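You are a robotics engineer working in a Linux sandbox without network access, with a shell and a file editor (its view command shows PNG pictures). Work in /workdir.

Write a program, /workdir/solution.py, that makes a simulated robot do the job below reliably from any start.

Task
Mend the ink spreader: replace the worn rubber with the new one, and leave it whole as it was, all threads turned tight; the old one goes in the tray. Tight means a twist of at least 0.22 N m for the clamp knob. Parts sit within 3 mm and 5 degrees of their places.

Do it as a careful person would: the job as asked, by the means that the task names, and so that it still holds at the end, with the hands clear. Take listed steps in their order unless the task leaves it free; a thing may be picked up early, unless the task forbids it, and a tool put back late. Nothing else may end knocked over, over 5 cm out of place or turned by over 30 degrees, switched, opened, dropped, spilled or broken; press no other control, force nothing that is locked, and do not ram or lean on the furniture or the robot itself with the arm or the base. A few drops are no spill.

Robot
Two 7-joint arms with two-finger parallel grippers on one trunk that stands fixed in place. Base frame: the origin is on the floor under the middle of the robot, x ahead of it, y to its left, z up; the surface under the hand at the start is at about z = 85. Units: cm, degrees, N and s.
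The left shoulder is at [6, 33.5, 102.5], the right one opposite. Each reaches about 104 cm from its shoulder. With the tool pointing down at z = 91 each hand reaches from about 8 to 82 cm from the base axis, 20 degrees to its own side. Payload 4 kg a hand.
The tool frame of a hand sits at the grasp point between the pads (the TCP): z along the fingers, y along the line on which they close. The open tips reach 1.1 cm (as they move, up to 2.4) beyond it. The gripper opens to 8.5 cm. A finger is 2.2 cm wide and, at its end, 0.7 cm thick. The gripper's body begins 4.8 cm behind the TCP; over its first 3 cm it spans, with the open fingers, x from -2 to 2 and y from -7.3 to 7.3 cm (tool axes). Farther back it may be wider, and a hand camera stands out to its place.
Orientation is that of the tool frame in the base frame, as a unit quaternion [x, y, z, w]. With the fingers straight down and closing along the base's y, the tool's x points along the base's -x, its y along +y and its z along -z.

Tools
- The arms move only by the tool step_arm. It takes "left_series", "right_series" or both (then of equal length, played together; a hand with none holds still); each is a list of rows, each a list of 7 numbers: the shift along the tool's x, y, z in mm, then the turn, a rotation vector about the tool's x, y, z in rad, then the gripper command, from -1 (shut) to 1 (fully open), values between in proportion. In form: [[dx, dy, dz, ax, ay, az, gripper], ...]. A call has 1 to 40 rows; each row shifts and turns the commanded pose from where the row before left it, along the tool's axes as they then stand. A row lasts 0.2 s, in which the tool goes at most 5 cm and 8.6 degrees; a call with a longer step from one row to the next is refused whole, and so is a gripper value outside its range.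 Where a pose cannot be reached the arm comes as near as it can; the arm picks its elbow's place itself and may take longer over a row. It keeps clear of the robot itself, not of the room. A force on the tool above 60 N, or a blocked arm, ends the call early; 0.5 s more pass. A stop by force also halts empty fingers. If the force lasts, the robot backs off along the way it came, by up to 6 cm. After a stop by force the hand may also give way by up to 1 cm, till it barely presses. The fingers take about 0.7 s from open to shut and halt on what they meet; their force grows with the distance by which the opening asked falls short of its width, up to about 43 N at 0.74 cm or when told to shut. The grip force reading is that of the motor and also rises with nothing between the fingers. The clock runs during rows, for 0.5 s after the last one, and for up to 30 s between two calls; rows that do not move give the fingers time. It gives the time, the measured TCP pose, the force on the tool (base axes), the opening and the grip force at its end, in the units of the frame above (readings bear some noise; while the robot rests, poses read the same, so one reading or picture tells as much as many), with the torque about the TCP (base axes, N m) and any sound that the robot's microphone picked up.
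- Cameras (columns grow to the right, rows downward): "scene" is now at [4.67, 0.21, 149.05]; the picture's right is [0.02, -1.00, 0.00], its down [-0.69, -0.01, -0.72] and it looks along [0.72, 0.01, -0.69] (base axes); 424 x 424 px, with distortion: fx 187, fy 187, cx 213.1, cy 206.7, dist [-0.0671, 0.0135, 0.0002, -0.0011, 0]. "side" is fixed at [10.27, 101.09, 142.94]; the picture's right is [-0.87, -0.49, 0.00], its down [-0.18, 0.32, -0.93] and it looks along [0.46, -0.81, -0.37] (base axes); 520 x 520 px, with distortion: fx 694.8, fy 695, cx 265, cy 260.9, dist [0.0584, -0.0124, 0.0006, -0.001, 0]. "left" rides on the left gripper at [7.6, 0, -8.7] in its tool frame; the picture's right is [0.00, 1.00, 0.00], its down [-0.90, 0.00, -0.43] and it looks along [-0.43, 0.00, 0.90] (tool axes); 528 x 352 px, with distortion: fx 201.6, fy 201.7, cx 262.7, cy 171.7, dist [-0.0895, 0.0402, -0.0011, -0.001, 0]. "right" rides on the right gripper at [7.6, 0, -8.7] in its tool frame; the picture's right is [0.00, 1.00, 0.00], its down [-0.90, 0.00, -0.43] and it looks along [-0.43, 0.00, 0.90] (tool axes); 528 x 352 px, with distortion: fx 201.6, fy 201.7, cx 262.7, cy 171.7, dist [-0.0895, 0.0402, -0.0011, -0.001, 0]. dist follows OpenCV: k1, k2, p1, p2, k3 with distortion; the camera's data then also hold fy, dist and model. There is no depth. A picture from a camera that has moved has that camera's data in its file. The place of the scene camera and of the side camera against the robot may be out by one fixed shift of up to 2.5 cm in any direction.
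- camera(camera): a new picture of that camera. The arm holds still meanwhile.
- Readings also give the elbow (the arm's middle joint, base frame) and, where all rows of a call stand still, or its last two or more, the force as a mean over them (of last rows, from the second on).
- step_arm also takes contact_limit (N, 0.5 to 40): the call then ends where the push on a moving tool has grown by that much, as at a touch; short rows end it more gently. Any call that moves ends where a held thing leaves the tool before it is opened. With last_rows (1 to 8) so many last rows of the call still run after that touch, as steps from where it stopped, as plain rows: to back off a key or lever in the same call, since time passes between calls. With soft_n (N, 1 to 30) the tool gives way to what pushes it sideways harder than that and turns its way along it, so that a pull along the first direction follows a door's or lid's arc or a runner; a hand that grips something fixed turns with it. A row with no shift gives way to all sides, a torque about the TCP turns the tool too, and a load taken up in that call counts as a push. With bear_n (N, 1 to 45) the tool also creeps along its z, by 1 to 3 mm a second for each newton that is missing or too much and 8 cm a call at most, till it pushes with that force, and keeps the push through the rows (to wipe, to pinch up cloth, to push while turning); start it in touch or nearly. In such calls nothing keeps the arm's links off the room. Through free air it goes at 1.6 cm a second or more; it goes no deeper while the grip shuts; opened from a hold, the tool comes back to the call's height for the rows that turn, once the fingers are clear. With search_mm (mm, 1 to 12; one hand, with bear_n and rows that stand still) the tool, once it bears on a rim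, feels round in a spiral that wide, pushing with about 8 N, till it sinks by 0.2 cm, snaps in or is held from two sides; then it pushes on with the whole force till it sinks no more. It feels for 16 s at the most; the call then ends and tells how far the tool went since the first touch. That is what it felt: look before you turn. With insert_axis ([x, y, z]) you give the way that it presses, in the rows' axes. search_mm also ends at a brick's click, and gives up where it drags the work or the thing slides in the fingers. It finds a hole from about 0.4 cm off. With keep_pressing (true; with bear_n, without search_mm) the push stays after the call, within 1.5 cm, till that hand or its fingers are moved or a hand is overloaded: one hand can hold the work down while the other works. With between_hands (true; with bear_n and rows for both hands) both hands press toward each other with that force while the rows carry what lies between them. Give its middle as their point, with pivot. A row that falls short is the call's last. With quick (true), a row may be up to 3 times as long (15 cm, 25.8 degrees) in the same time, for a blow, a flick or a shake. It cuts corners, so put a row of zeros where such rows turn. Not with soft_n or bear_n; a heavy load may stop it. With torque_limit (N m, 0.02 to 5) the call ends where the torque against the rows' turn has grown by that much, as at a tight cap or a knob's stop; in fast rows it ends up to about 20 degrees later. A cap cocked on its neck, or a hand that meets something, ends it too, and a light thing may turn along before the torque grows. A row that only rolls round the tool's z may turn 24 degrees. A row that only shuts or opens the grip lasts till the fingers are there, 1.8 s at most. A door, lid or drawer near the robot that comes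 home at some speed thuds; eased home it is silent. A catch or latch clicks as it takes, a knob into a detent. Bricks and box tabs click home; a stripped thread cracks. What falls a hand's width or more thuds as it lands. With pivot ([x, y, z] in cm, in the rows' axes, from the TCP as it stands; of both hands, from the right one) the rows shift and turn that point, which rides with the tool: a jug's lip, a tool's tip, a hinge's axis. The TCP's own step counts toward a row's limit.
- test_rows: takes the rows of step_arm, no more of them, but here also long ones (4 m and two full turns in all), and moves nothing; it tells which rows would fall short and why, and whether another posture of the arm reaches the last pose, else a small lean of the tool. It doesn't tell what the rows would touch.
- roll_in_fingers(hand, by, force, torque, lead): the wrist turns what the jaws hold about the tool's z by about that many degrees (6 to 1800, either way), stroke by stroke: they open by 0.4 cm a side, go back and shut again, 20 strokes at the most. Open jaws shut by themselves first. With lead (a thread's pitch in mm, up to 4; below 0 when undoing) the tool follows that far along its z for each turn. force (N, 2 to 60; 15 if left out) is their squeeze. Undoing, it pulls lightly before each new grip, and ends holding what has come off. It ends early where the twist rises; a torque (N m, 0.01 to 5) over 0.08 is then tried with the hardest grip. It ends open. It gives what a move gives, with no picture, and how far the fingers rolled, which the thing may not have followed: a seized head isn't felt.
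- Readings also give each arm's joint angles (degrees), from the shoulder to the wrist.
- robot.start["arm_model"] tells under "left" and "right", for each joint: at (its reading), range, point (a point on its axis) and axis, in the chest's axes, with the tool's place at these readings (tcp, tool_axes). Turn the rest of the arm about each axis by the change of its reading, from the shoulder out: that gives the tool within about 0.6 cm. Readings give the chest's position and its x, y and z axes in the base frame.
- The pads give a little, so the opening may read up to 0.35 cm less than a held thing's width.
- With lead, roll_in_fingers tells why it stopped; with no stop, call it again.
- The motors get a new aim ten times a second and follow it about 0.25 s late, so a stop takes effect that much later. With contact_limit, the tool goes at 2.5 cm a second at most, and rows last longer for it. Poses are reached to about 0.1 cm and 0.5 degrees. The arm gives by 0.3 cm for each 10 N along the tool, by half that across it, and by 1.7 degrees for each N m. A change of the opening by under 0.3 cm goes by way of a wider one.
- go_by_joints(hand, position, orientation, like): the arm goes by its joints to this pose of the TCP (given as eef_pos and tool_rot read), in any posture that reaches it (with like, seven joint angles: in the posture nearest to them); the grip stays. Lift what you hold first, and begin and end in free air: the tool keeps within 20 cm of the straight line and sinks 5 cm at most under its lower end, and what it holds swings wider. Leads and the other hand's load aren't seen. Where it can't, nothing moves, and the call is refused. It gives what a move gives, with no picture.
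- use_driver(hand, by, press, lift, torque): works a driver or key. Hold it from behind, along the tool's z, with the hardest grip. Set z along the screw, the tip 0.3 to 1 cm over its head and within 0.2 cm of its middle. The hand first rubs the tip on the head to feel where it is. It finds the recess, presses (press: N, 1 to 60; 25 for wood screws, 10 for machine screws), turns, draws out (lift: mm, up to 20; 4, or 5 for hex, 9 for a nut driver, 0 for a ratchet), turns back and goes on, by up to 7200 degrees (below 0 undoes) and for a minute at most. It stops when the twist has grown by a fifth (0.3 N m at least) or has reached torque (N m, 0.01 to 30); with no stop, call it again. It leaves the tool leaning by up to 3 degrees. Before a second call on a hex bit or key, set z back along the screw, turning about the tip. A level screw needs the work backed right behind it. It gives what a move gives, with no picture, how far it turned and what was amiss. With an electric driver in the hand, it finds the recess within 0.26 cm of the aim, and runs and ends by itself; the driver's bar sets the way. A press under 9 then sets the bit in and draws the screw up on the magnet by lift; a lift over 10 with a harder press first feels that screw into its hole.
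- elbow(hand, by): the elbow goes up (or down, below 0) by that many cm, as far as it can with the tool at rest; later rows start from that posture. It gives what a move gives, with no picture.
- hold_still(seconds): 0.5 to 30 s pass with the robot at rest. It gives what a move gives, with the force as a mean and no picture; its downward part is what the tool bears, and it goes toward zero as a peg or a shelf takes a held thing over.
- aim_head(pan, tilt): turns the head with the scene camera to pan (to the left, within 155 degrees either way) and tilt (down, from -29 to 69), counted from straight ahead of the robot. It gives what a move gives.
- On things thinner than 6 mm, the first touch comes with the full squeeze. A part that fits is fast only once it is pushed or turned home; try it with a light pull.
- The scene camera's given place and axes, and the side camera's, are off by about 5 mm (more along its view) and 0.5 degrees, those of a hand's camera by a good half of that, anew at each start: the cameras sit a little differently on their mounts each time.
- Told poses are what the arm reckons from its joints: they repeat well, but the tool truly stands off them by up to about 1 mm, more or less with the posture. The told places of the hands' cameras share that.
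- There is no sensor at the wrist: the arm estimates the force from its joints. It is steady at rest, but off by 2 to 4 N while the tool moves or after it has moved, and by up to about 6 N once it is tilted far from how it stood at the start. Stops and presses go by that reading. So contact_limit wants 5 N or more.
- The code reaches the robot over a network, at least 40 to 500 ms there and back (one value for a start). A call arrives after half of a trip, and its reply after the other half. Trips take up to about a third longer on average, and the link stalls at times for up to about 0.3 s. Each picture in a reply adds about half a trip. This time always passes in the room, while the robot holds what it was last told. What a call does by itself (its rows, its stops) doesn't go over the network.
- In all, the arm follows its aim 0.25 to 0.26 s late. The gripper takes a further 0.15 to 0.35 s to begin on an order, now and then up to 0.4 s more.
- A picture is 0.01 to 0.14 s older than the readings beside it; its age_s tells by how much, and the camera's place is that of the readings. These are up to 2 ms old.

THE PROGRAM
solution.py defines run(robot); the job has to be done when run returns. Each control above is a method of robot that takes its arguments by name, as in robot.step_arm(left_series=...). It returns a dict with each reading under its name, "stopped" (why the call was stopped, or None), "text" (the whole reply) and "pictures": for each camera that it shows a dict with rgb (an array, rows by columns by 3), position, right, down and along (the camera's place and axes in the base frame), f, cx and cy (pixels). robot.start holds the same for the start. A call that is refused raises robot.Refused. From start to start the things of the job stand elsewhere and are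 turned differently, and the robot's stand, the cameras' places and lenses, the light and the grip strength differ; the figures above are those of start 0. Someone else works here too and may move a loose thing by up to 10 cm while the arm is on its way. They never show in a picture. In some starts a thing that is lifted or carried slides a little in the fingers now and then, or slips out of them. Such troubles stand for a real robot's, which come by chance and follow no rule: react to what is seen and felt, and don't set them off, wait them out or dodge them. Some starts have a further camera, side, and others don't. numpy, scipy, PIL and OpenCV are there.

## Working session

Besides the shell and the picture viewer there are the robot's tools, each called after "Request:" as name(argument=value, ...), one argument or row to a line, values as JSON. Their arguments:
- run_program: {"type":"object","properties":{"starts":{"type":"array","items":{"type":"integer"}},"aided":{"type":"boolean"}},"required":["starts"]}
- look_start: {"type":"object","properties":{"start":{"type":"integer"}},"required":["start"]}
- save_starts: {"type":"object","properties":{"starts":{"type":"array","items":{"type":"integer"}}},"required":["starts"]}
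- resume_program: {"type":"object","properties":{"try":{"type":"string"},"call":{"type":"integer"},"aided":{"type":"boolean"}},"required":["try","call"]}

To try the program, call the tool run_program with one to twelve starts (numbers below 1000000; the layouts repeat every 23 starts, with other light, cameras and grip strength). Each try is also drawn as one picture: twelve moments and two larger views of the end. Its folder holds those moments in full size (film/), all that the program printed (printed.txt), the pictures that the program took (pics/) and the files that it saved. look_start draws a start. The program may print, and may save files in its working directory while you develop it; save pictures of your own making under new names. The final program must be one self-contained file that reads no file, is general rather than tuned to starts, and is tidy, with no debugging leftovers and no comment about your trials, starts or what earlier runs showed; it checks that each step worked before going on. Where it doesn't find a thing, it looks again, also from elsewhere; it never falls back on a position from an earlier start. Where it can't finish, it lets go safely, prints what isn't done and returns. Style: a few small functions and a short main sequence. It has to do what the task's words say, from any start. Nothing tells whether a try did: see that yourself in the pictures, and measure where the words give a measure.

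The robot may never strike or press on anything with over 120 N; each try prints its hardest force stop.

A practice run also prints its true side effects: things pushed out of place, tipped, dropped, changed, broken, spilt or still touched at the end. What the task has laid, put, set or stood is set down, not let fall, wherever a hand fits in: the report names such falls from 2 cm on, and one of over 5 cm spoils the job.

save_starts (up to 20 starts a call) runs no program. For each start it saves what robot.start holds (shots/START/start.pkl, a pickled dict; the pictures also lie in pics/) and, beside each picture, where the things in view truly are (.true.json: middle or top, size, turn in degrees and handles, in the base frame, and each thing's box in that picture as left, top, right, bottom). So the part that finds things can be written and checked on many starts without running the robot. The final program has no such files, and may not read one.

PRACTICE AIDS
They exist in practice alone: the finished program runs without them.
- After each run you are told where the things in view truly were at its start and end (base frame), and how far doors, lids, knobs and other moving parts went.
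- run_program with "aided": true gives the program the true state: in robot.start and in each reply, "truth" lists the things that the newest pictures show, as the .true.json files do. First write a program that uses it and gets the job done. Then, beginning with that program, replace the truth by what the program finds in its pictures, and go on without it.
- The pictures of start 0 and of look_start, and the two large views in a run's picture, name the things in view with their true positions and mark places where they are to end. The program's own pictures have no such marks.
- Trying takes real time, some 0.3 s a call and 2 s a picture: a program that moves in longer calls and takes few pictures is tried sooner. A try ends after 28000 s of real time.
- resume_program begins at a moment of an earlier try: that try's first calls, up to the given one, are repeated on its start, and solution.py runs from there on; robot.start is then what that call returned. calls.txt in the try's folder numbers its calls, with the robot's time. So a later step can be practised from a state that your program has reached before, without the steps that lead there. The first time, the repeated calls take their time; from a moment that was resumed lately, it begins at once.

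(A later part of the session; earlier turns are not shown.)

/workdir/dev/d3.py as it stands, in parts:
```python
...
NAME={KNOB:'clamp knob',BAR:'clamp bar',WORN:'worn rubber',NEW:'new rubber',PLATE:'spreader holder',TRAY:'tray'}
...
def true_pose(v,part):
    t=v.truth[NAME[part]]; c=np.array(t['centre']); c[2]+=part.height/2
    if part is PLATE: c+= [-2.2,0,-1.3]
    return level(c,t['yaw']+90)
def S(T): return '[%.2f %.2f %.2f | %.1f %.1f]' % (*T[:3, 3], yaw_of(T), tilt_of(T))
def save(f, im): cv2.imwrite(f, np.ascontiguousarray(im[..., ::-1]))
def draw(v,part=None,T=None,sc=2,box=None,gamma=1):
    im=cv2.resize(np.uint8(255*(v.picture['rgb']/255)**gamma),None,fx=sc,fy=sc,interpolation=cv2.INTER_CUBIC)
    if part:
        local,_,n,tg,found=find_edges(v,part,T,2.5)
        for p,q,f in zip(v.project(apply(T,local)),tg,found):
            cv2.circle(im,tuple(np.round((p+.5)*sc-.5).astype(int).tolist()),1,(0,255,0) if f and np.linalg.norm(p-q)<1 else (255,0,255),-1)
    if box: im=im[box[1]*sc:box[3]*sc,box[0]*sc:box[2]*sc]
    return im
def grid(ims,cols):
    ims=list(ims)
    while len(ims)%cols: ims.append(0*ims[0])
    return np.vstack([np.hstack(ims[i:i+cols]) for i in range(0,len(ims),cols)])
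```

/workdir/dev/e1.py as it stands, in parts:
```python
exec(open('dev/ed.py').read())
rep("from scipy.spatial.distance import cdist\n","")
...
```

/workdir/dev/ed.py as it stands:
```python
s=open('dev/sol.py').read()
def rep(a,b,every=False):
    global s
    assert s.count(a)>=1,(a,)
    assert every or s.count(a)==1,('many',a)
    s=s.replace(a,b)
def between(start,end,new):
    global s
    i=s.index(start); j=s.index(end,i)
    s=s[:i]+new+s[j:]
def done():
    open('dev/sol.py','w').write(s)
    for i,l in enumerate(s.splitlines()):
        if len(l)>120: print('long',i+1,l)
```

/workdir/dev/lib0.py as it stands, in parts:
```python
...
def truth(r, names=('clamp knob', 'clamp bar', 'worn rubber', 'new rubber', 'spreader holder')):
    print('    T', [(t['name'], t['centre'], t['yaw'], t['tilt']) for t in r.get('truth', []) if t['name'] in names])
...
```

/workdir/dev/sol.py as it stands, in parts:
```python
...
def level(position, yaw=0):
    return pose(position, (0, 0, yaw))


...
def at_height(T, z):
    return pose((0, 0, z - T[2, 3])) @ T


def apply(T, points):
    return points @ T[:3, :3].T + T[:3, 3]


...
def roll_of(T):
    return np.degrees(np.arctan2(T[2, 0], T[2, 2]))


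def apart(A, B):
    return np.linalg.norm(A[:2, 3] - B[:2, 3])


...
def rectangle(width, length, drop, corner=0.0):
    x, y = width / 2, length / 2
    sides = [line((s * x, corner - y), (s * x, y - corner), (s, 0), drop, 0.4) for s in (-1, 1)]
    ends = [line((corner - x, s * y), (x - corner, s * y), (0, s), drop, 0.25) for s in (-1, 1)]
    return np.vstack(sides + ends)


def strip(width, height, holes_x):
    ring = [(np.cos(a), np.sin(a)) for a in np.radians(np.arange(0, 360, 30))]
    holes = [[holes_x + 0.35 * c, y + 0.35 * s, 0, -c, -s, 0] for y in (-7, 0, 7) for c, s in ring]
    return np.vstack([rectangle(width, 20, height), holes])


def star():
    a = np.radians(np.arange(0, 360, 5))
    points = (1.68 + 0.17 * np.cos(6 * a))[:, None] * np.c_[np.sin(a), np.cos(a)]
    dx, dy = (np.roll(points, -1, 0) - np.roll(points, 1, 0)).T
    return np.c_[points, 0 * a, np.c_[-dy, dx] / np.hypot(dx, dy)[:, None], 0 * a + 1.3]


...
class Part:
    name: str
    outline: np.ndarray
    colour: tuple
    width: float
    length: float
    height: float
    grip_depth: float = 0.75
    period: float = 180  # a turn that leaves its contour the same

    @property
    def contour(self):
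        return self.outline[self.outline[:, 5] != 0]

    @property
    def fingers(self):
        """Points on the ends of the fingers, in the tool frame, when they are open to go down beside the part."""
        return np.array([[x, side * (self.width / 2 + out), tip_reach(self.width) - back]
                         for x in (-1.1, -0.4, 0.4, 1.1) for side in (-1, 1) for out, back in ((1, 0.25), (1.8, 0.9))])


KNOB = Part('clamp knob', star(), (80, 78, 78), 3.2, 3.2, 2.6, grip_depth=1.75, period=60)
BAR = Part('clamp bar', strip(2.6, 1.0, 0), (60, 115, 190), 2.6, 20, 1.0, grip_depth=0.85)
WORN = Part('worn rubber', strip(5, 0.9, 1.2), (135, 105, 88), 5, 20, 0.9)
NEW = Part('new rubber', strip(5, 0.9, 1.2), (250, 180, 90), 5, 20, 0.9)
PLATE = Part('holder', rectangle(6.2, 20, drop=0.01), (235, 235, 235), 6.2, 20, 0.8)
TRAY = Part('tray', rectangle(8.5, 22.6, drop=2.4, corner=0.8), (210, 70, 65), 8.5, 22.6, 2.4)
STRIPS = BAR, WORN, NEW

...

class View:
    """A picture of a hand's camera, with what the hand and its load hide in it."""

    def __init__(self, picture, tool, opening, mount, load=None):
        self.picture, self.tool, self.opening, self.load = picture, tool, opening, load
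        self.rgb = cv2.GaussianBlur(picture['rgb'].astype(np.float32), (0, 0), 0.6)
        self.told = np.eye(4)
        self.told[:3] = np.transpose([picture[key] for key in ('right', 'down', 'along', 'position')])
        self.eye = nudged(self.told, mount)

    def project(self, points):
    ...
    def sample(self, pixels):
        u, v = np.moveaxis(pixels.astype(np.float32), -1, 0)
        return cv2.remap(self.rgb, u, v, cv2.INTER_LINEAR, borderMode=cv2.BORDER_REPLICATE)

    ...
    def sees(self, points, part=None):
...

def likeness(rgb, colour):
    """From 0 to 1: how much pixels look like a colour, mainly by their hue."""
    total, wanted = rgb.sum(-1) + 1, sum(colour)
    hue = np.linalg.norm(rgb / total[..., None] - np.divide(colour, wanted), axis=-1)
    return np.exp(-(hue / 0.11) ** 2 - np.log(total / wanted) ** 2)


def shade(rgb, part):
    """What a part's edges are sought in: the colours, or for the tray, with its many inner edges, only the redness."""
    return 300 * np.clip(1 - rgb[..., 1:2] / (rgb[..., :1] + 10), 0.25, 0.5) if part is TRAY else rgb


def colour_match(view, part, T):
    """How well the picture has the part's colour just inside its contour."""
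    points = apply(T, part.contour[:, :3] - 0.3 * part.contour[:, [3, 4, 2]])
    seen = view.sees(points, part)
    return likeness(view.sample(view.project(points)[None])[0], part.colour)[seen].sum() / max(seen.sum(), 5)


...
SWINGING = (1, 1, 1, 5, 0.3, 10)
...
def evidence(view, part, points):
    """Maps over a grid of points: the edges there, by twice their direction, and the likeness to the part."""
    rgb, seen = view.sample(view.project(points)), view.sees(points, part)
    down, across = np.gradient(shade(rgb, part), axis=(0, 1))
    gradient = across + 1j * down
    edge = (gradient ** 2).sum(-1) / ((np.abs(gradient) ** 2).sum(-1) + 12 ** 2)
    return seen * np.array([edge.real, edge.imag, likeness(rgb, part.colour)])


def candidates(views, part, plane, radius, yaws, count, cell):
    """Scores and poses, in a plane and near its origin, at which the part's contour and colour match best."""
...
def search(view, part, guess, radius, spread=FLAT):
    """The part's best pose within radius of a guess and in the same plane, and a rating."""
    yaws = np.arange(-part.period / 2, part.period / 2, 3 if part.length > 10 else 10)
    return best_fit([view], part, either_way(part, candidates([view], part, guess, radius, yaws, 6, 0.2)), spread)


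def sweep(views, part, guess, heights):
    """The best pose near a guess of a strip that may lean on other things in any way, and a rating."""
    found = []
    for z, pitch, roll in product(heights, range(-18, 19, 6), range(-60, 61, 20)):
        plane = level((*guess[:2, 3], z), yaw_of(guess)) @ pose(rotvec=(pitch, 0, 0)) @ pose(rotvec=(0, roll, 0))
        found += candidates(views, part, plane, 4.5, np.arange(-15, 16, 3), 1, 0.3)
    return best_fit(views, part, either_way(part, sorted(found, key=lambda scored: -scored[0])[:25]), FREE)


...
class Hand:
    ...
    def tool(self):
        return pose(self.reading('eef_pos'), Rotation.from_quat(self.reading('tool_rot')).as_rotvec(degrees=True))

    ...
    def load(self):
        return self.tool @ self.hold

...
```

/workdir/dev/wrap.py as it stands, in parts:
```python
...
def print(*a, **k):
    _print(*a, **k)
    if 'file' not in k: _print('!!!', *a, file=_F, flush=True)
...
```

```bash
cd /workdir; python - <<'E'
import pickle,glob
for f in sorted(glob.glob('shots/*/start.pkl'),key=lambda f:int(f.split('/')[1])):
    s=pickle.load(open(f,'rb'))
    print(f.split('/')[1], s['left_eef_pos'], s['left_joint angles'], s['right_eef_pos'], s['right_joint angles'])
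E
grep "out of reach" runs/018_start10/trace.txt runs/018_start14/trace.txt runs/019_start18/trace.txt | sed -e 's/.*trace.txt://' -e 's/F \[.*Mz [-0-9.]*//' -e 's/hand out of reach, approached as far as the arm can//' | cut -c1-230 | awk 'NR%8==1'
```

```text
0 [40.47, 21.77, 114.99] [-2.7, 7.8, -24.4, 79.8, 3.2, 93.0, 158.8] [33.84, -16.5, 116.94] [17.8, 1.9, -13.2, 82.1, 0.4, 96.1, 149.1]
1 [41.88, 19.02, 110.85] [-25.5, 20.4, -67.0, 82.8, 18.8, 88.9, 139.5] [42.6, -17.3, 114.17] [-2.0, 14.3, -34.1, 75.0, 7.9, 93.0, 149.1]
2 [42.31, 18.01, 115.41] [-7.3, 14.6, -40.7, 73.4, 9.5, 95.4, 148.4] [36.16, -10.38, 115.95] [36.0, 8.8, -0.9, 76.0, 0.1, 95.2, 143.1]
3 [34.42, 15.23, 121.29] [26.9, 4.3, -5.5, 71.4, 0.4, 104.3, 147.7] [32.49, -18.93, 119.41] [23.8, -1.1, -3.8, 80.5, -0.1, 100.6, 152.4]
4 [38.3, 25.45, 114.41] [-50.4, 26.2, -98.0, 84.6, 26.2, 98.3, 135.5] [36.69, -8.17, 116.12] [37.3, 11.3, -1.9, 72.7, 0.4, 96.0, 140.9]
5 [33.39, 17.33, 120.45] [39.5, 0.9, 10.2, 76.6, -0.2, 102.5, 150.8] [37.18, -5.67, 116.64] [40.8, 14.4, -0.5, 67.7, 0.2, 98.1, 138.6]
6 [44.38, 12.17, 112.48] [11.7, 18.7, -25.0, 71.2, 7.8, 91.6, 144.7] [39.58, -23.38, 114.32] [-41.8, 17.3, -78.1, 82.1, 16.8, 94.1, 145.5]
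7 [34.93, 13.91, 119.98] [27.7, 5.6, -6.4, 72.4, 0.6, 102.1, 146.1] [35.48, -12.36, 118.54] [30.6, 7.1, -5.1, 73.4, 0.6, 99.7, 144.5]
8 [34.59, 14.74, 116.93] [31.1, 3.7, -1.3, 80.0, 0.1, 96.3, 147.6] [42.32, -17.82, 111.63] [-13.4, 16.4, -49.4, 80.2, 12.4, 88.9, 144.9]
9 [40.28, 22.38, 117.14] [4.1, 7.0, -15.4, 76.4, 1.9, 96.9, 160.8] [35.86, -11.19, 117.57] [31.9, 8.1, -4.9, 73.9, 0.7, 97.9, 143.3]
10 [43.03, 16.16, 108.34] [-2.5, 16.5, -36.5, 83.6, 9.8, 83.1, 146.0] [34.51, -15.07, 120.08] [33.6, 3.8, 1.8, 74.1, -0.1, 101.8, 148.3]
11 [41.16, 20.51, 112.15] [-7.0, 10.2, -32.4, 83.1, 5.5, 88.3, 154.8] [36.47, -9.34, 114.05] [37.4, 9.8, -0.3, 78.3, 0.1, 91.9, 142.3]
12 [36.93, 27.41, 113.98] [-98.9, -21.9, -76.1, 87.9, -21.4, 96.9, -159.0] [35.57, -12.3, 118.13] [33.4, 6.9, -1.7, 74.2, 0.2, 98.8, 145.0]
13 [39.93, 22.8, 112.12] [-34.8, 13.2, -64.8, 85.5, 12.0, 88.8, 150.5] [43.99, -13.49, 112.65] [3.4, 18.8, -35.4, 72.6, 10.9, 91.8, 142.9]
14 [35.2, 13.29, 117.64] [32.4, 5.6, -1.6, 76.7, 0.1, 97.7, 146.1] [41.17, -20.49, 115.37] [-23.4, 14.8, -57.8, 76.6, 12.5, 95.1, 147.6]
15 [40.97, 20.81, 110.76] [-14.4, 11.2, -41.4, 85.7, 7.4, 85.9, 153.1] [43.61, -14.41, 111.02] [3.2, 17.5, -32.9, 76.8, 9.5, 88.6, 145.0]
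16 [38.03, 25.94, 113.39] [119.5, -25.5, 75.2, 90.2, 24.7, 95.9, 136.9] [45.05, -9.51, 111.65] [16.0, 21.3, -23.7, 68.9, 8.5, 91.3, 141.8]
17 [40.72, 21.31, 116.81] [-5.3, 9.1, -29.3, 75.3, 4.5, 96.7, 156.9] [43.41, -15.13, 108.37] [-3.7, 18.4, -41.0, 82.1, 12.1, 83.8, 142.9]
18 [40.55, 21.68, 116.34] [-5.4, 8.5, -28.3, 76.8, 4.1, 95.6, 157.7] [43.23, -15.73, 114.34] [2.1, 15.9, -32.3, 72.5, 8.4, 94.0, 147.2]
19 [35.7, 11.76, 119.28] [33.1, 7.9, -2.8, 71.0, 0.3, 101.2, 144.2] [42.56, -17.37, 111.44] [-3.6, 14.5, -35.7, 80.0, 8.5, 88.2, 148.5]
20 [41.03, 20.74, 113.82] [-2.4, 9.3, -26.3, 80.4, 4.1, 91.2, 156.5] [41.24, -20.41, 114.59] [-22.1, 14.3, -55.5, 78.0, 11.8, 93.6, 148.2]
21 [43.6, 14.61, 110.93] [-0.4, 18.1, -37.9, 77.1, 11.0, 88.5, 143.6] [41.44, -20.06, 115.97] [-16.6, 13.5, -48.8, 74.9, 10.2, 95.9, 149.6]
22 [38.84, 24.59, 111.24] [-48.1, 16.4, -80.6, 89.2, 16.2, 88.2, 147.3] [36.66, -8.46, 118.86] [37.8, 11.6, -1.1, 67.2, 0.3, 101.2, 141.2]
172 t569 r [52.31, 21.34, 95.41] az 103.6 op 8.53  move<reach<travel<locate<straddle<fetch<fetch_by_the_middle<scrap_worn   ['right : row 3 (row 3: joint 4 at its end (1 is at the shoulder); short by 0.3 cm and 3.0 degrees)']
431 t1162 l [50.89, -27.08, 95.38] az 263.7 op 8.53  move<reach<travel<locate<straddle<fetch<fetch_by_the_middle<scrap_worn   ['left : row 1 (row 1: joint 4 at its end (1 is at the shoulder); short by 0.1 cm and 5.0 degrees)']
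195 t593 l [51.72, -22.94, 95.0] az 248.5 op 6.32  move<lower<straddle<fetch<fetch_by_the_middle<scrap_worn_rubber   ['left : row 1 (row 1: joint 4 at its end (1 is at the shoulder); short by 0.4 cm and 2.0 degrees)']
205 t607 l [54.19, -23.94, 92.51] az 227.3 op 6.32  move<rise<tidy_hands   ['left : row 1 (row 1: joint 4 at its end (1 is at the shoulder); short by 1.1 cm and 0.0 degrees)']
210 t794 l [54.85, -21.1, 95.42] az 199.3 op 8.52  move<reach<travel<view_from<inspect<locate<straddle<fetch<fetch_square   ['left : row 1 (row 1: joint 4 at its end (1 is at the shoulder); short by 0.2 cm and 4.0 degrees)']
225 t816 l [54.92, -17.75, 96.34] az 220.4 op 8.52  move<reach<travel<view_from<inspect<locate<straddle<fetch<fetch_square   ['left : row 2 (row 2: joint 4 at its end (1 is at the shoulder); short by 0.1 cm and 3.0 degrees)']
258 t917 l [50.19, -25.21, 95.71] az 334.8 op 6.33  move<lower<straddle<fetch<fetch_squarely<scrap_worn_rubber   ['left : row 1 (row 1: the arm would meet the other arm; short by 0.5 cm and 2.0 degrees)']
336 t1163 l [53.83, -21.91, 95.69] az 197.3 op 8.52  move<reach<travel<view_from<inspect<locate<straddle<fetch<fetch_square   ['left : row 1 (row 1: joint 4 at its end (1 is at the shoulder); short by 0.2 cm and 3.0 degrees)']
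346 t1182 l [52.91, -21.9, 95.62] az 200.9 op 6.33  move<reach<straddle<fetch<fetch_squarely<scrap_worn_rubber   ['left : row 1 (row 1: the arm would meet the other arm; short by 2.3 cm and 5.0 degrees)']
427 t1442 l [54.18, -22.79, 95.54] az 185.2 op 6.33  move<reach<straddle<fetch<fetch_squarely<scrap_worn_rubber   ['left : row 1 (row 1: the arm would meet the other arm; short by 1.9 cm and 1.0 degrees)']
462 t1536 l [54.35, -22.61, 95.58] az 186.9 op 8.52  move<reach<travel<view_from<inspect<locate<straddle<fetch<fetch_square   ['left : row 1 (row 1: the arm would meet the other arm; short by 0.4 cm and 5.0 degrees)']
472 t1554 l [54.34, -22.62, 95.59] az 186.9 op 6.33  move<reach<straddle<fetch<fetch_squarely<scrap_worn_rubber   ['left : row 1 (row 1: the arm would meet the other arm; short by 2.1 cm and 2.0 degrees)']
496 t1618 l [54.34, -22.8, 95.52] az 184.4 op 8.52  move<reach<travel<view_from<inspect<locate<straddle<fetch<fetch_square   ['left : row 1 (row 1: the arm would meet the other arm; short by 0.5 cm and 7.0 degrees)']
506 t1637 l [54.34, -22.8, 95.52] az 184.4 op 6.33  move<reach<straddle<fetch<fetch_squarely<scrap_worn_rubber   ['left : row 1 (row 1: the arm would meet the other arm; short by 2.2 cm and 1.0 degrees)']
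```

```bash
cd /workdir; grep -n "!!!" runs/019_start18/trace.txt | head -3; awk '/slipped/{f=1} f{print; if(++k>42) exit}' runs/019_start18/trace.txt | grep -v " t[0-9]* [lr] \[" | sed -e 's/| T.*\(worn [^a-z]*\).*/| \1/' -e 's/view_from<inspect<locate<//' | cut -c1-150; grep -B12 "slipped" runs/019_start18/trace.txt | sed -e 's/| T.*\(worn [^a-z]*\).*/| \1/' | cut -c1-170
```

```text
116:!!! Trouble: the worn rubber slipped out of the fingers.
235:!!! Trouble: the worn rubber is nowhere to be seen.
390:!!! Trouble: the fingers met something beside the worn rubber.
!!! Trouble: the worn rubber slipped out of the fingers.
 89 PIC scrap_worn_rubber  | worn [62.8, 13.4, 88.9] 0.0/29 
      search worn rubber [70.18 16.15 87.10 | -89.2 t0 r-0] 0.37
 91 PIC scrap_worn_rubber  | worn [62.8, 13.4, 88.9] 0.0/29 
 93 PIC scrap_worn_rubber  | worn [62.8, 13.4, 88.9] 0.0/29 
      best_fit worn rubber [68.02 26.94 85.33 | -1.7 t13 r-12] 0.34
      sweep worn rubber [66.65 26.12 86.70 | -178.4 t28 r27] 0.37
      => worn rubber [66.65 26.12 86.70 | -178.4 t28 r27] 0.37
 95 PIC leads<locate<scrap_worn_rubber  | worn [62.8, 13.4, 88.9] 0.0/29 
      search worn rubber [71.90 7.02 89.84 | -177.6 t1 r-0] 0.63
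 97 PIC scrap_worn_rubber  | worn [62.8, 13.4, 88.9] 0.0/29 
      search worn rubber [68.94 5.92 89.81 | 0.1 t1 r0] 0.61
      => worn rubber [68.63 5.75 88.81 | 1.1 t0 r0] 0.73
 99 PIC scrap_worn_rubber  | worn [62.8, 13.4, 88.9] 0.0/29 
      search worn rubber [71.93 6.11 88.81 | -1.2 t0 r0] 0.34
101 PIC scrap_worn_rubber  | worn [62.8, 13.4, 88.9] 0.0/29 
103 PIC scrap_worn_rubber  | worn [62.8, 13.4, 88.9] 0.0/29 
      best_fit worn rubber [63.87 6.24 90.82 | 179.1 t4 r0] 0.25
      sweep worn rubber [71.43 4.21 90.34 | 0.8 t47 r47] 0.38
      => worn rubber [71.43 4.21 90.34 | 0.8 t47 r47] 0.38
106 PIC leads<locate<scrap_worn_rubber  | worn [62.8, 13.4, 88.9] 0.0/29 
      search worn rubber [59.95 -25.66 87.83 | 88.2 t2 r-0] 0.61
108 PIC scrap_worn_rubber  | worn [62.8, 13.4, 88.9] 0.0/29 
      search worn rubber [59.46 -27.05 87.84 | 89.8 t2 r0] 0.42
110 PIC scrap_worn_rubber  | worn [62.8, 13.4, 88.9] 0.0/29 
112 PIC scrap_worn_rubber  | worn [62.8, 13.4, 88.9] 0.0/29 
      best_fit worn rubber [64.91 -27.08 87.66 | -90.2 t0 r0] 0.39
      sweep worn rubber [59.09 -27.48 86.03 | -89.8 t1 r1] 0.5
      => worn rubber [59.09 -27.48 86.03 | -89.8 t0 r-0] 0.50
 77 t344 l [60.89, 5.96, 95.48] az 270.4 op 6.33 F [0.2, 0.6, 1.0] Mz -0.11 move<reach<straddle<fetch<fetch_squarely<scrap_worn_rubber   
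 78 t347 l [60.87, 5.88, 90.44] az 270.4 op 6.33 F [2.2, -0.5, 1.7] Mz 0.13 move<lower<straddle<fetch<fetch_squarely<scrap_worn_rubber   
 79 PIC straddle<fetch<fetch_squarely<scrap_worn_rubber  | worn [60.8, 6.0, 87.4] 0.0/0 
      fit worn rubber [60.88 5.93 87.90 | 0.4 t0 r0] [0.89 0.76]
 80 t348 l [60.88, 5.97, 90.62] az 270.3 op 6.33 F [1.2, -0.2, 1.1] Mz 0.07 move<reach<straddle<fetch<fetch_squarely<scrap_worn_rubber   
 81 t349 l [60.91, 5.96, 90.43] az 270.4 op 6.33 F [0.6, 0.5, 1.3] Mz 0.14 move<reach<straddle<fetch<fetch_squarely<scrap_worn_rubber   
 82 t351 l [60.88, 5.89, 89.3] az 270.4 op 6.33 F [1.6, 0.8, 1.0] Mz -0.05 move<lower<straddle<fetch<fetch_squarely<scrap_worn_rubber   
 83 t353 l [60.86, 5.88, 89.29] az 270.4 op 5.01 F [1.5, 1.2, 1.6] Mz -0.02 open_to<fetch<fetch_squarely<scrap_worn_rubber   
 84 t355 l [60.85, 5.87, 92.91] az 270.4 op 5.01 F [1.1, -0.9, -0.5] Mz -0.04 move<fetch<fetch_squarely<scrap_worn_rubber   
      best_fit worn rubber [60.94 5.93 91.60 | 0.4 t0 r0] 0.91
 85 PIC fetch<fetch_squarely<scrap_worn_rubber load [60.94 5.93 91.60 | 0.4 t0 r0] hold [-0.06, 0.08, -1.31, 0.18, 0.17, 89.99] | worn [60.9, 6.0, 91.1] 0.0/1 
 86 t358 l [64.3, 21.43, 92.84] az 270.4 op 0.00 F [-0.3, 0.4, 2.5] Mz -0.01 move<reach<bring<scrap_worn_rubber stopped in row 10 (left hand): the held thing left the too
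!!! Trouble: the worn rubber slipped out of the fingers.
```

```bash
cd /workdir; cat > dev/t.py <<'E'
from d3 import *
D=load('019_start18')
save('pics/t.png',grid([draw(D[n],sc=1) for n in (89,91,93,95,97,99)],3))
E
python dev/t.py
```

```text
(no output)
```

View /workdir/pics/t.png

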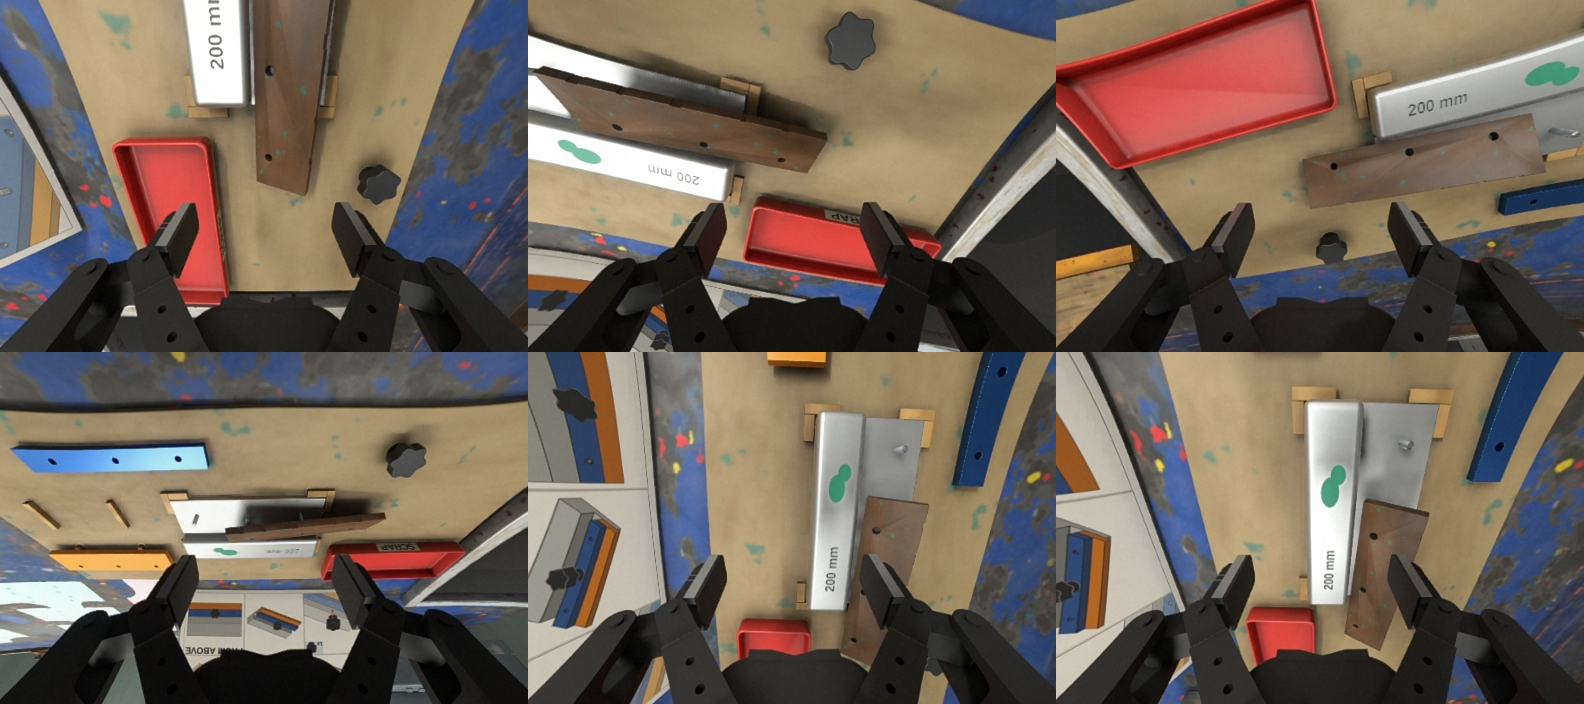

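```bash
cd /workdir; cat > dev/col.py <<'E'
from d3 import *
import glob,os,collections
rows=collections.defaultdict(list); wb=[]
def pts(T,xs,ys,z=0): return apply(T,np.array([[x,y,z] for x in xs for y in ys],float))
def col(v,P):
    ok=v.sees(P)
    if ok.sum()<4: return None
    return np.log(np.median(v.sample(v.project(P[ok])[None])[0],0)+1)
for run in sorted(os.path.basename(os.path.dirname(f)) for f in glob.glob('runs/01[6-9]*/log.pkl')):
    D=load(run)
    ref={}
    for n,v in D.items():
        if 'spreader holder' in v.truth and v.who.startswith('survey'):
            H=true_pose(v,PLATE); c=col(v,pts(H,[-9,-7,11,13],np.arange(-10,11,2),-0.8))
            if c is not None: ref.setdefault(v.cam,[]).append(c)
    if len(ref)<2: continue
    sd={k:np.std([(c[0]-c[1],c[2]-c[1],c.mean()) for c in r],0) for k,r in ref.items()}
    ref={k:np.median(r,0) for k,r in ref.items()}
    wb+=list(ref.values())
    for n,v in D.items():
        if v.load or n>230: continue
        P={}
        if 'spreader holder' in v.truth:
            H=true_pose(v,PLATE)
            P['board']=pts(H,[11,13],np.arange(-10,11,2),-0.8); P['handle']=pts(H,[5,6],[-8,-6,-4,4,6,8],1.6)
            P['nest']=pts(H,[-3.6],[-10.5,-9.5,-9,9,9.5,10.5],0.1)
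        for part,xs,ys in ((WORN,[-2,-1.2],range(-9,10,2)),(NEW,[-2,-1.2],range(-9,10,2)),(BAR,[-.7,.7],[-9,-5,-4,4,5,9]),(KNOB,[-.7,0,.7],[-.7,0,.7]),(TRAY,[-1,1],range(-6,7,2))):
            t=v.truth.get(NAME[part])
            if t and t['tilt']<3:
                T=true_pose(v,part)
                if part is TRAY: T=at_height(T,86.6)
                if np.linalg.norm(T[:2,3]-v.tool[:2,3])<14: P[part.name]=pts(T,xs,ys)
        for k,p in P.items():
            c=col(v,p)
            if c is not None:
                d=c-ref[v.cam]; rows[k].append((d[0]-d[1],d[2]-d[1],d.mean(),*np.exp(d)))
wb=np.array(wb); f=np.c_[wb[:,0]-wb[:,1],wb[:,2]-wb[:,1],wb.mean(1)]
print('board',np.exp(np.median(wb,0)),'pct',np.percentile(f,[0,10,50,90,100],0).T)
for k,r in rows.items():
    r=np.array(r); print(k,len(r),np.percentile(r[:,:3],[2,16,50,84,98],0).T.round(2).tolist(), (np.median(r[:,3:],0)*np.exp(np.median(wb,0))).round())
E
python dev/col.py
```

```text
board [165.87 143.41 105.27] pct [[ 0.06  0.09  0.15  0.18  0.22]
 [-0.38 -0.35 -0.31 -0.27 -0.24]
 [ 4.58  4.77  4.91  5.    5.04]]
board 716 [[-0.03, -0.01, -0.0, 0.01, 0.03], [0.0, 0.02, 0.03, 0.05, 0.08], [-0.02, 0.08, 0.15, 0.23, 0.3]] [191. 166. 126.]
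handle 719 [[-0.22, -0.17, -0.15, -0.12, -0.1], [0.24, 0.27, 0.3, 0.32, 0.35], [0.17, 0.4, 0.55, 0.65, 0.74]] [237. 236. 233.]
nest 559 [[-0.45, 0.06, 0.13, 0.2, 0.33], [-0.74, -0.12, 0.03, 0.1, 0.53], [-1.28, -0.6, -0.48, -0.11, 0.2]] [110.  84.  62.]
worn rubber 520 [[-0.83, 0.03, 0.08, 0.11, 0.14], [0.03, 0.07, 0.1, 0.17, 0.84], [-0.85, -0.67, -0.52, -0.28, -0.07]] [101.  80.  66.]
clamp bar 613 [[-0.88, -0.82, -0.77, -0.69, -0.51], [0.49, 0.76, 0.84, 0.87, 0.89], [-0.93, -0.67, -0.24, 0.05, 0.32]] [ 59. 109. 185.]
clamp knob 394 [[-0.17, -0.15, -0.13, -0.12, -0.11], [0.28, 0.29, 0.3, 0.32, 0.34], [-0.9, -0.74, -0.49, -0.33, -0.12]] [84. 83. 83.]
tray 61 [[0.09, 0.13, 0.74, 0.82, 0.94], [0.05, 0.1, 0.24, 0.25, 0.26], [-0.47, -0.29, -0.12, -0.04, 0.03]] [228.  93.  85.]
new rubber 158 [[-0.08, 0.1, 0.29, 0.33, 0.35], [-1.03, -0.91, -0.7, -0.2, -0.03], [-0.3, -0.18, -0.04, 0.23, 0.44]] [241. 160.  57.]
```

```bash
cd /workdir; cp dev/sol.py dev/sol_v3a.py; cat > dev/e2.py <<'E'
exec(open('dev/ed.py').read())
rep("""    colour: tuple
    width: float
""","""    colour: tuple
    hue_range: float
    width: float
""")
between("KNOB = Part(","STRIPS =","""KNOB = Part('clamp knob', star(), (78, 77, 77), 0.13, 3.2, 3.2, 2.6, grip_depth=1.75, period=60)
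BAR = Part('clamp bar', strip(2.6, 1.0, 0), (56, 102, 168), 0.4, 2.6, 20, 1.0, grip_depth=0.85)
WORN = Part('worn rubber', strip(5, 0.9, 1.2), (108, 84, 68), 0.09, 5, 20, 0.9)
NEW = Part('new rubber', strip(5, 0.9, 1.2), (235, 155, 60), 0.4, 5, 20, 0.9)
PLATE = Part('holder', rectangle(6.2, 20, drop=0.01), (205, 205, 203), 0.13, 6.2, 20, 0.8)
TRAY = Part('tray', rectangle(8.5, 22.6, drop=2.4, corner=0.8), (190, 72, 66), 0.4, 8.5, 22.6, 2.4)
BOARD_COLOUR = 180, 156, 116
""")
rep("""class View:
""","""def likeness(rgb, colour, hue_range):
    \"\"\"From 0 to 1: how much pixels look like a colour, mainly by their hue.\"\"\"
    red, green, blue = np.moveaxis(np.log((rgb + 1) / np.add(colour, 1)), -1, 0)
    return np.exp(-((red - green) ** 2 + (blue - green) ** 2) / hue_range ** 2 - ((red + green + blue) / 2.4) ** 2)


def balanced(rgb):
    \"\"\"A picture without its colour cast, judged by the wooden board, which fills much of it.\"\"\"
    pixels, board = rgb[::4, ::4].reshape(-1, 3), BOARD_COLOUR
    for hue_range in (0.15, 0.1, 0.05, 0.05):
        weights = (likeness(pixels, board, hue_range) + 1e-6) * (pixels.mean(1) > 0.6 * np.mean(board))
        board = weights @ pixels / weights.sum()
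    return rgb * np.float32(BOARD_COLOUR / board)


class View:
""")
rep("self.rgb = cv2.GaussianBlur(picture['rgb'].astype(np.float32), (0, 0), 0.6)","self.rgb = balanced(cv2.GaussianBlur(picture['rgb'].astype(np.float32), (0, 0), 0.6))")
between('''def likeness(rgb, colour):''','def shade','')
rep("""    return likeness(view.sample(view.project(points)[None])[0], part.colour)[seen].sum() / max(seen.sum(), 5)
""","""    rgb = view.sample(view.project(points)[None])[0]
    return likeness(rgb, part.colour, part.hue_range)[seen].sum() / max(seen.sum(), 5)
""")
rep("likeness(rgb, part.colour)])","likeness(rgb, part.colour, part.hue_range)])")
done()
E
python dev/e2.py; cat > dev/t.py <<'E'
from d3 import *
ims=[]
for run,ns in (('019_start18',(89,91,95,99)),('018_start11',None),('018_start13',None),('018_start14',None),('018_start15',None)):
    D=load(run)
    if ns is None:
        c=[n for n,v in D.items() if not v.load and v.truth.get('worn rubber') and np.linalg.norm(np.array(v.truth['worn rubber']['centre'][:2])-v.tool[:2,3])<4]
        ns=c[-1:]
    for n in ns:
        v=D[n]; L=likeness(v.rgb,WORN.colour,WORN.hue_range)
        ims.append(np.vstack([np.uint8(np.clip(v.rgb,0,255)),np.uint8(255*np.dstack([L]*3))]))
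save('pics/t.png',cv2.resize(grid(ims,4),None,fx=.7,fy=.7,interpolation=cv2.INTER_AREA))
E
python dev/t.py
```

```text
(no output)
```

View /workdir/pics/t.png

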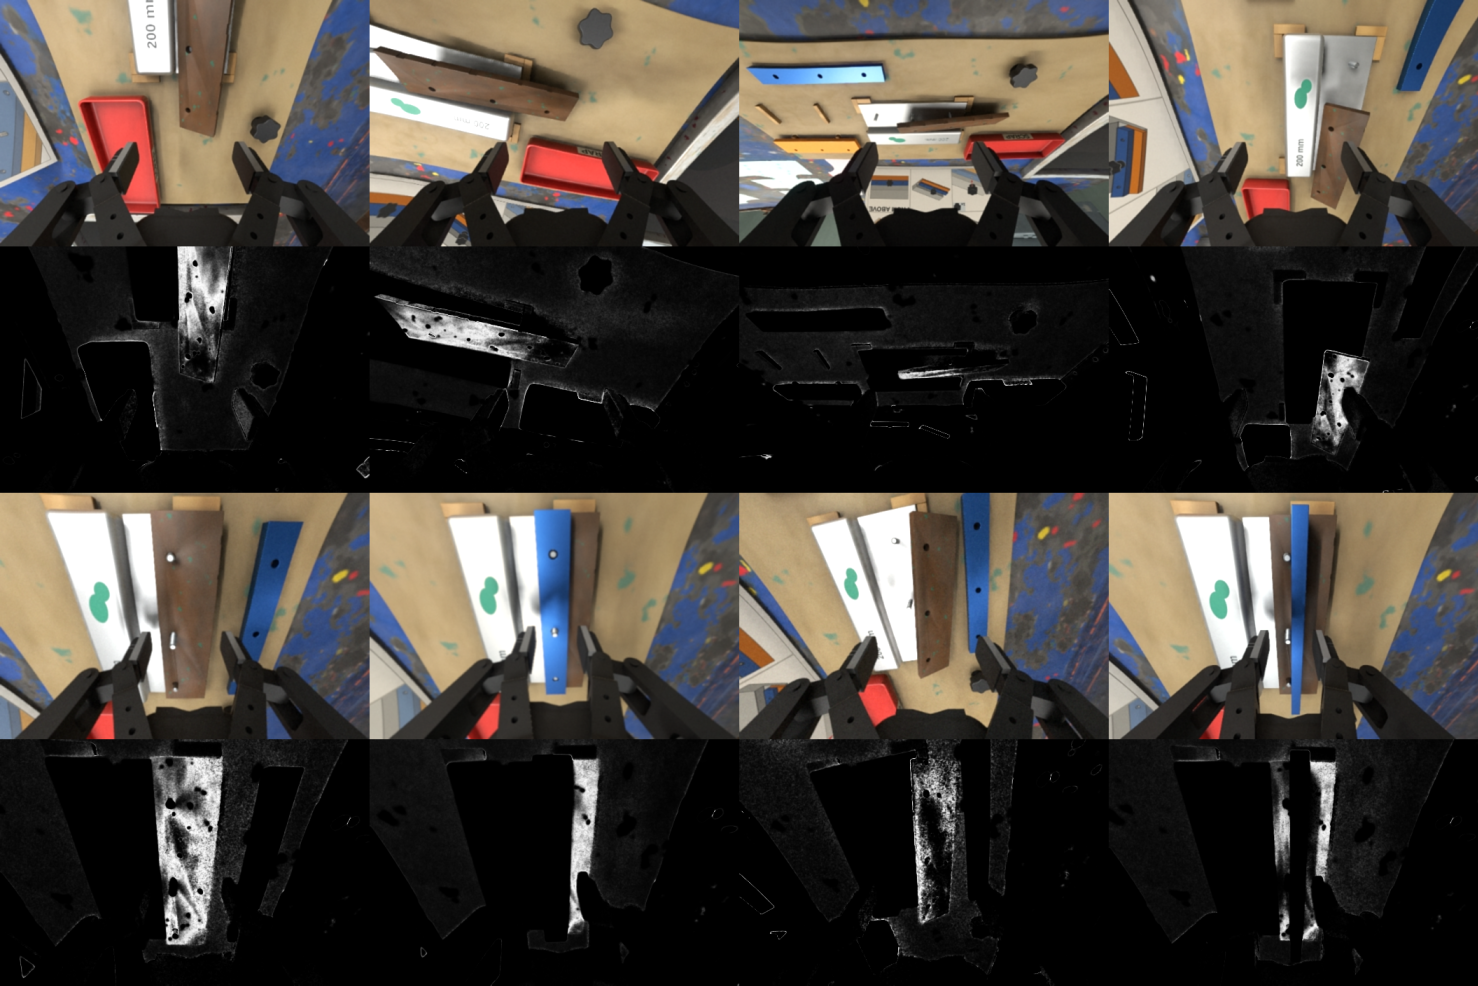

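```bash
cd /workdir; cat > dev/col.py <<'E'
from d3 import *
import glob,os,collections
rows=collections.defaultdict(list)
def pts(T,xs,ys,z=0): return apply(T,np.array([[x,y,z] for x in xs for y in ys],float))
for run in sorted(os.path.basename(os.path.dirname(f)) for f in glob.glob('runs/01[6-9]*/log.pkl')):
    D=load(run)
    for n,v in D.items():
        if n>230: continue
        P={}
        tr=v.truth
        if 'spreader holder' in tr and not v.load:
            H=true_pose(v,PLATE)
            P['board']=(None,pts(H,[8.2,9,11,13],np.arange(-8,9,1),-0.8))
        for part,xs,ys in ((WORN,[-2,-1.2,0,2],range(-9,10,1)),(NEW,[-2,-1.2,0,2],range(-9,10,1)),(BAR,[-.7,.7],[-9,-5,-4,4,5,9]),(KNOB,[-1.2,0,1.2],[-1,0,1]),(TRAY,[-3.8,3.8],range(-9,10,2))):
            t=tr.get(NAME[part])
            if t and t['tilt']<3 and (not v.load or v.load[0] is part):
                T=true_pose(v,part)
                if part in (WORN,NEW) and 'clamp bar' in tr and apart(T,true_pose(v,BAR))<6: continue
                if part is TRAY: T=at_height(T,88.6)
                if np.linalg.norm(T[:2,3]-v.tool[:2,3])<14: P[part.name]=(part,pts(T,xs,ys))
        for k,(part,p) in P.items():
            ok=v.sees(p,part)
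            if ok.sum()>3: rows[k].append(v.sample(v.project(p[ok])[None])[0])
pickle.dump(rows,open('dev/colrows.pkl','wb'))
for k,r in rows.items():
    c=np.log(np.vstack(r)+1); f=np.c_[c[:,0]-c[:,1],c[:,2]-c[:,1],c.mean(1)]
    print(k,len(r),np.percentile(f,[3,16,50,84,97],0).T.round(2).tolist(),np.exp(np.median(c,0)).round())
E
python dev/col.py
```

```text
board 753 [[-0.11, -0.0, 0.12, 0.14, 0.15], [-0.31, -0.29, -0.25, -0.03, 0.01], [4.95, 5.03, 5.12, 5.41, 5.63]] [198. 175. 135.]
clamp bar 672 [[-0.75, -0.69, -0.64, -0.56, -0.26], [0.05, 0.44, 0.52, 0.56, 0.58], [4.06, 4.29, 4.7, 5.02, 5.43]] [ 61. 114. 192.]
clamp knob 473 [[-0.07, -0.01, 0.01, 0.02, 0.11], [-0.17, -0.04, -0.01, 0.01, 0.13], [3.72, 4.12, 4.41, 4.7, 5.23]] [83. 83. 81.]
tray 62 [[0.67, 0.97, 1.43, 1.73, 1.93], [-0.41, -0.27, -0.16, -0.09, -0.05], [3.19, 3.55, 4.13, 4.72, 4.86]] [168.  41.  35.]
new rubber 149 [[0.05, 0.22, 0.39, 0.46, 0.51], [-1.4, -1.2, -0.85, -0.51, -0.26], [4.58, 4.88, 5.09, 5.27, 5.43]] [273. 192.  81.]
worn rubber 101 [[0.12, 0.19, 0.23, 0.27, 0.31], [-0.31, -0.26, -0.21, -0.17, -0.14], [4.18, 4.34, 4.52, 4.66, 4.78]] [115.  92.  74.]
```

```bash
cd /workdir; cat > dev/e3.py <<'E'
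exec(open('dev/ed.py').read())
between("KNOB = Part(","BOARD_COLOUR =","""KNOB = Part('clamp knob', star(), (80, 80, 79), 0.13, 3.2, 3.2, 2.6, grip_depth=1.75, period=60)
BAR = Part('clamp bar', strip(2.6, 1.0, 0), (58, 108, 178), 0.4, 2.6, 20, 1.0, grip_depth=0.85)
WORN = Part('worn rubber', strip(5, 0.9, 1.2), (112, 85, 69), 0.12, 5, 20, 0.9)
NEW = Part('new rubber', strip(5, 0.9, 1.2), (250, 170, 70), 0.45, 5, 20, 0.9)
PLATE = Part('holder', rectangle(6.2, 20, drop=0.01), (215, 215, 213), 0.13, 6.2, 20, 0.8)
TRAY = Part('tray', rectangle(8.5, 22.6, drop=2.4, corner=0.8), (185, 60, 53), 0.6, 8.5, 22.6, 2.4)
""")
rep("candidates(views, part, plane, 4.5, np.arange(-15, 16, 3), 1, 0.3)","candidates(views, part, plane, 10, np.arange(-15, 16, 3), 1, 0.3)")
done()
E
python dev/e3.py; cat > dev/t.py <<'E'
from d3 import *
D=load('019_start18')
g=level((64.3,21.4,87.1),0); H=86.2+np.arange(-0.2,5)
for n in (89,97,99):
    v=D[n]; gg=level((*v.tool[:2,3],87.1),0)
    print(n,[(S(T),round(r,2)) for T,r in [search(v,WORN,at_height(gg,z),12,SWINGING) for z in H[1::2]]])
for ns in ((89,91,93),(99,101,103)):
    t=time.time(); V=[D[n] for n in ns]; gg=level((*V[0].tool[:2,3],87.1),0)
    T,r=sweep(V,WORN,gg,H[1:]); print(S(T),roll_of(T),r,time.time()-t, apply(T,np.array([0,0,-.45])))
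for n,v in D.items():
    if v.who.startswith('leads') and n<200:
        T,r=search(v,WORN,level((v.tool[0,3]+10,v.tool[1,3],88.4)),35,SWINGING); print(n,v.tool[:2,3],S(T),round(r,2))
E
python dev/t.py
```

```text
89 [('[62.80 14.03 88.06 | 0.3 6.5]', np.float64(0.47)), ('[62.81 13.56 88.16 | 0.5 2.4]', np.float64(0.38)), ('[62.57 12.32 91.29 | -1.4 5.4]', np.float64(0.28))]
97 [('[71.89 8.37 86.80 | 0.6 1.0]', np.float64(0.19)), ('[63.13 6.50 88.75 | -0.3 0.0]', np.float64(0.23)), ('[63.80 13.40 91.19 | 173.5 2.6]', np.float64(0.51))]
99 [('[62.49 14.60 87.49 | -2.1 0.7]', np.float64(0.44)), ('[62.91 6.11 88.83 | 0.2 0.7]', np.float64(0.38)), ('[63.35 12.94 90.65 | -0.6 5.2]', np.float64(0.39))]
[63.11 13.39 89.35 | 0.4 29.7] -29.137220659821914 0.943156419580077 13.963263988494873 [62.89 13.34 88.96]
[63.03 13.38 89.36 | 0.4 29.5] -28.83357212692933 0.9795210751953718 13.772315263748169 [62.81 13.33 88.97]
3 [53.96  8.03] [61.26 5.85 88.26 | -176.1 4.4] 0.33
8 [53.98 -7.87] [57.08 4.71 89.50 | 176.6 3.4] 0.35
12 [54.04 -7.94] [61.09 4.94 88.70 | 179.0 0.9] 0.41
95 [53.91  8.05] [67.99 5.79 88.13 | -179.8 0.3] 0.31
106 [53.94 -7.87] [67.60 6.00 88.30 | -179.1 0.8] 0.3
115 [54.07 28.18] [60.66 44.00 87.67 | 88.6 2.1] 0.12
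130 [ 53.98 -28.05] [57.30 -27.07 90.29 | 89.5 4.3] 0.19
139 [44.   18.01] [67.05 25.61 88.03 | 179.4 4.3] 0.34
148 [ 43.99 -17.98] [66.22 -18.82 88.26 | 0.5 0.4] 0.2
169 [53.93  8.06] [68.05 5.82 88.02 | 179.5 0.2] 0.3
180 [53.92 -7.93] [59.42 -25.64 87.90 | 90.4 0.5] 0.21
```

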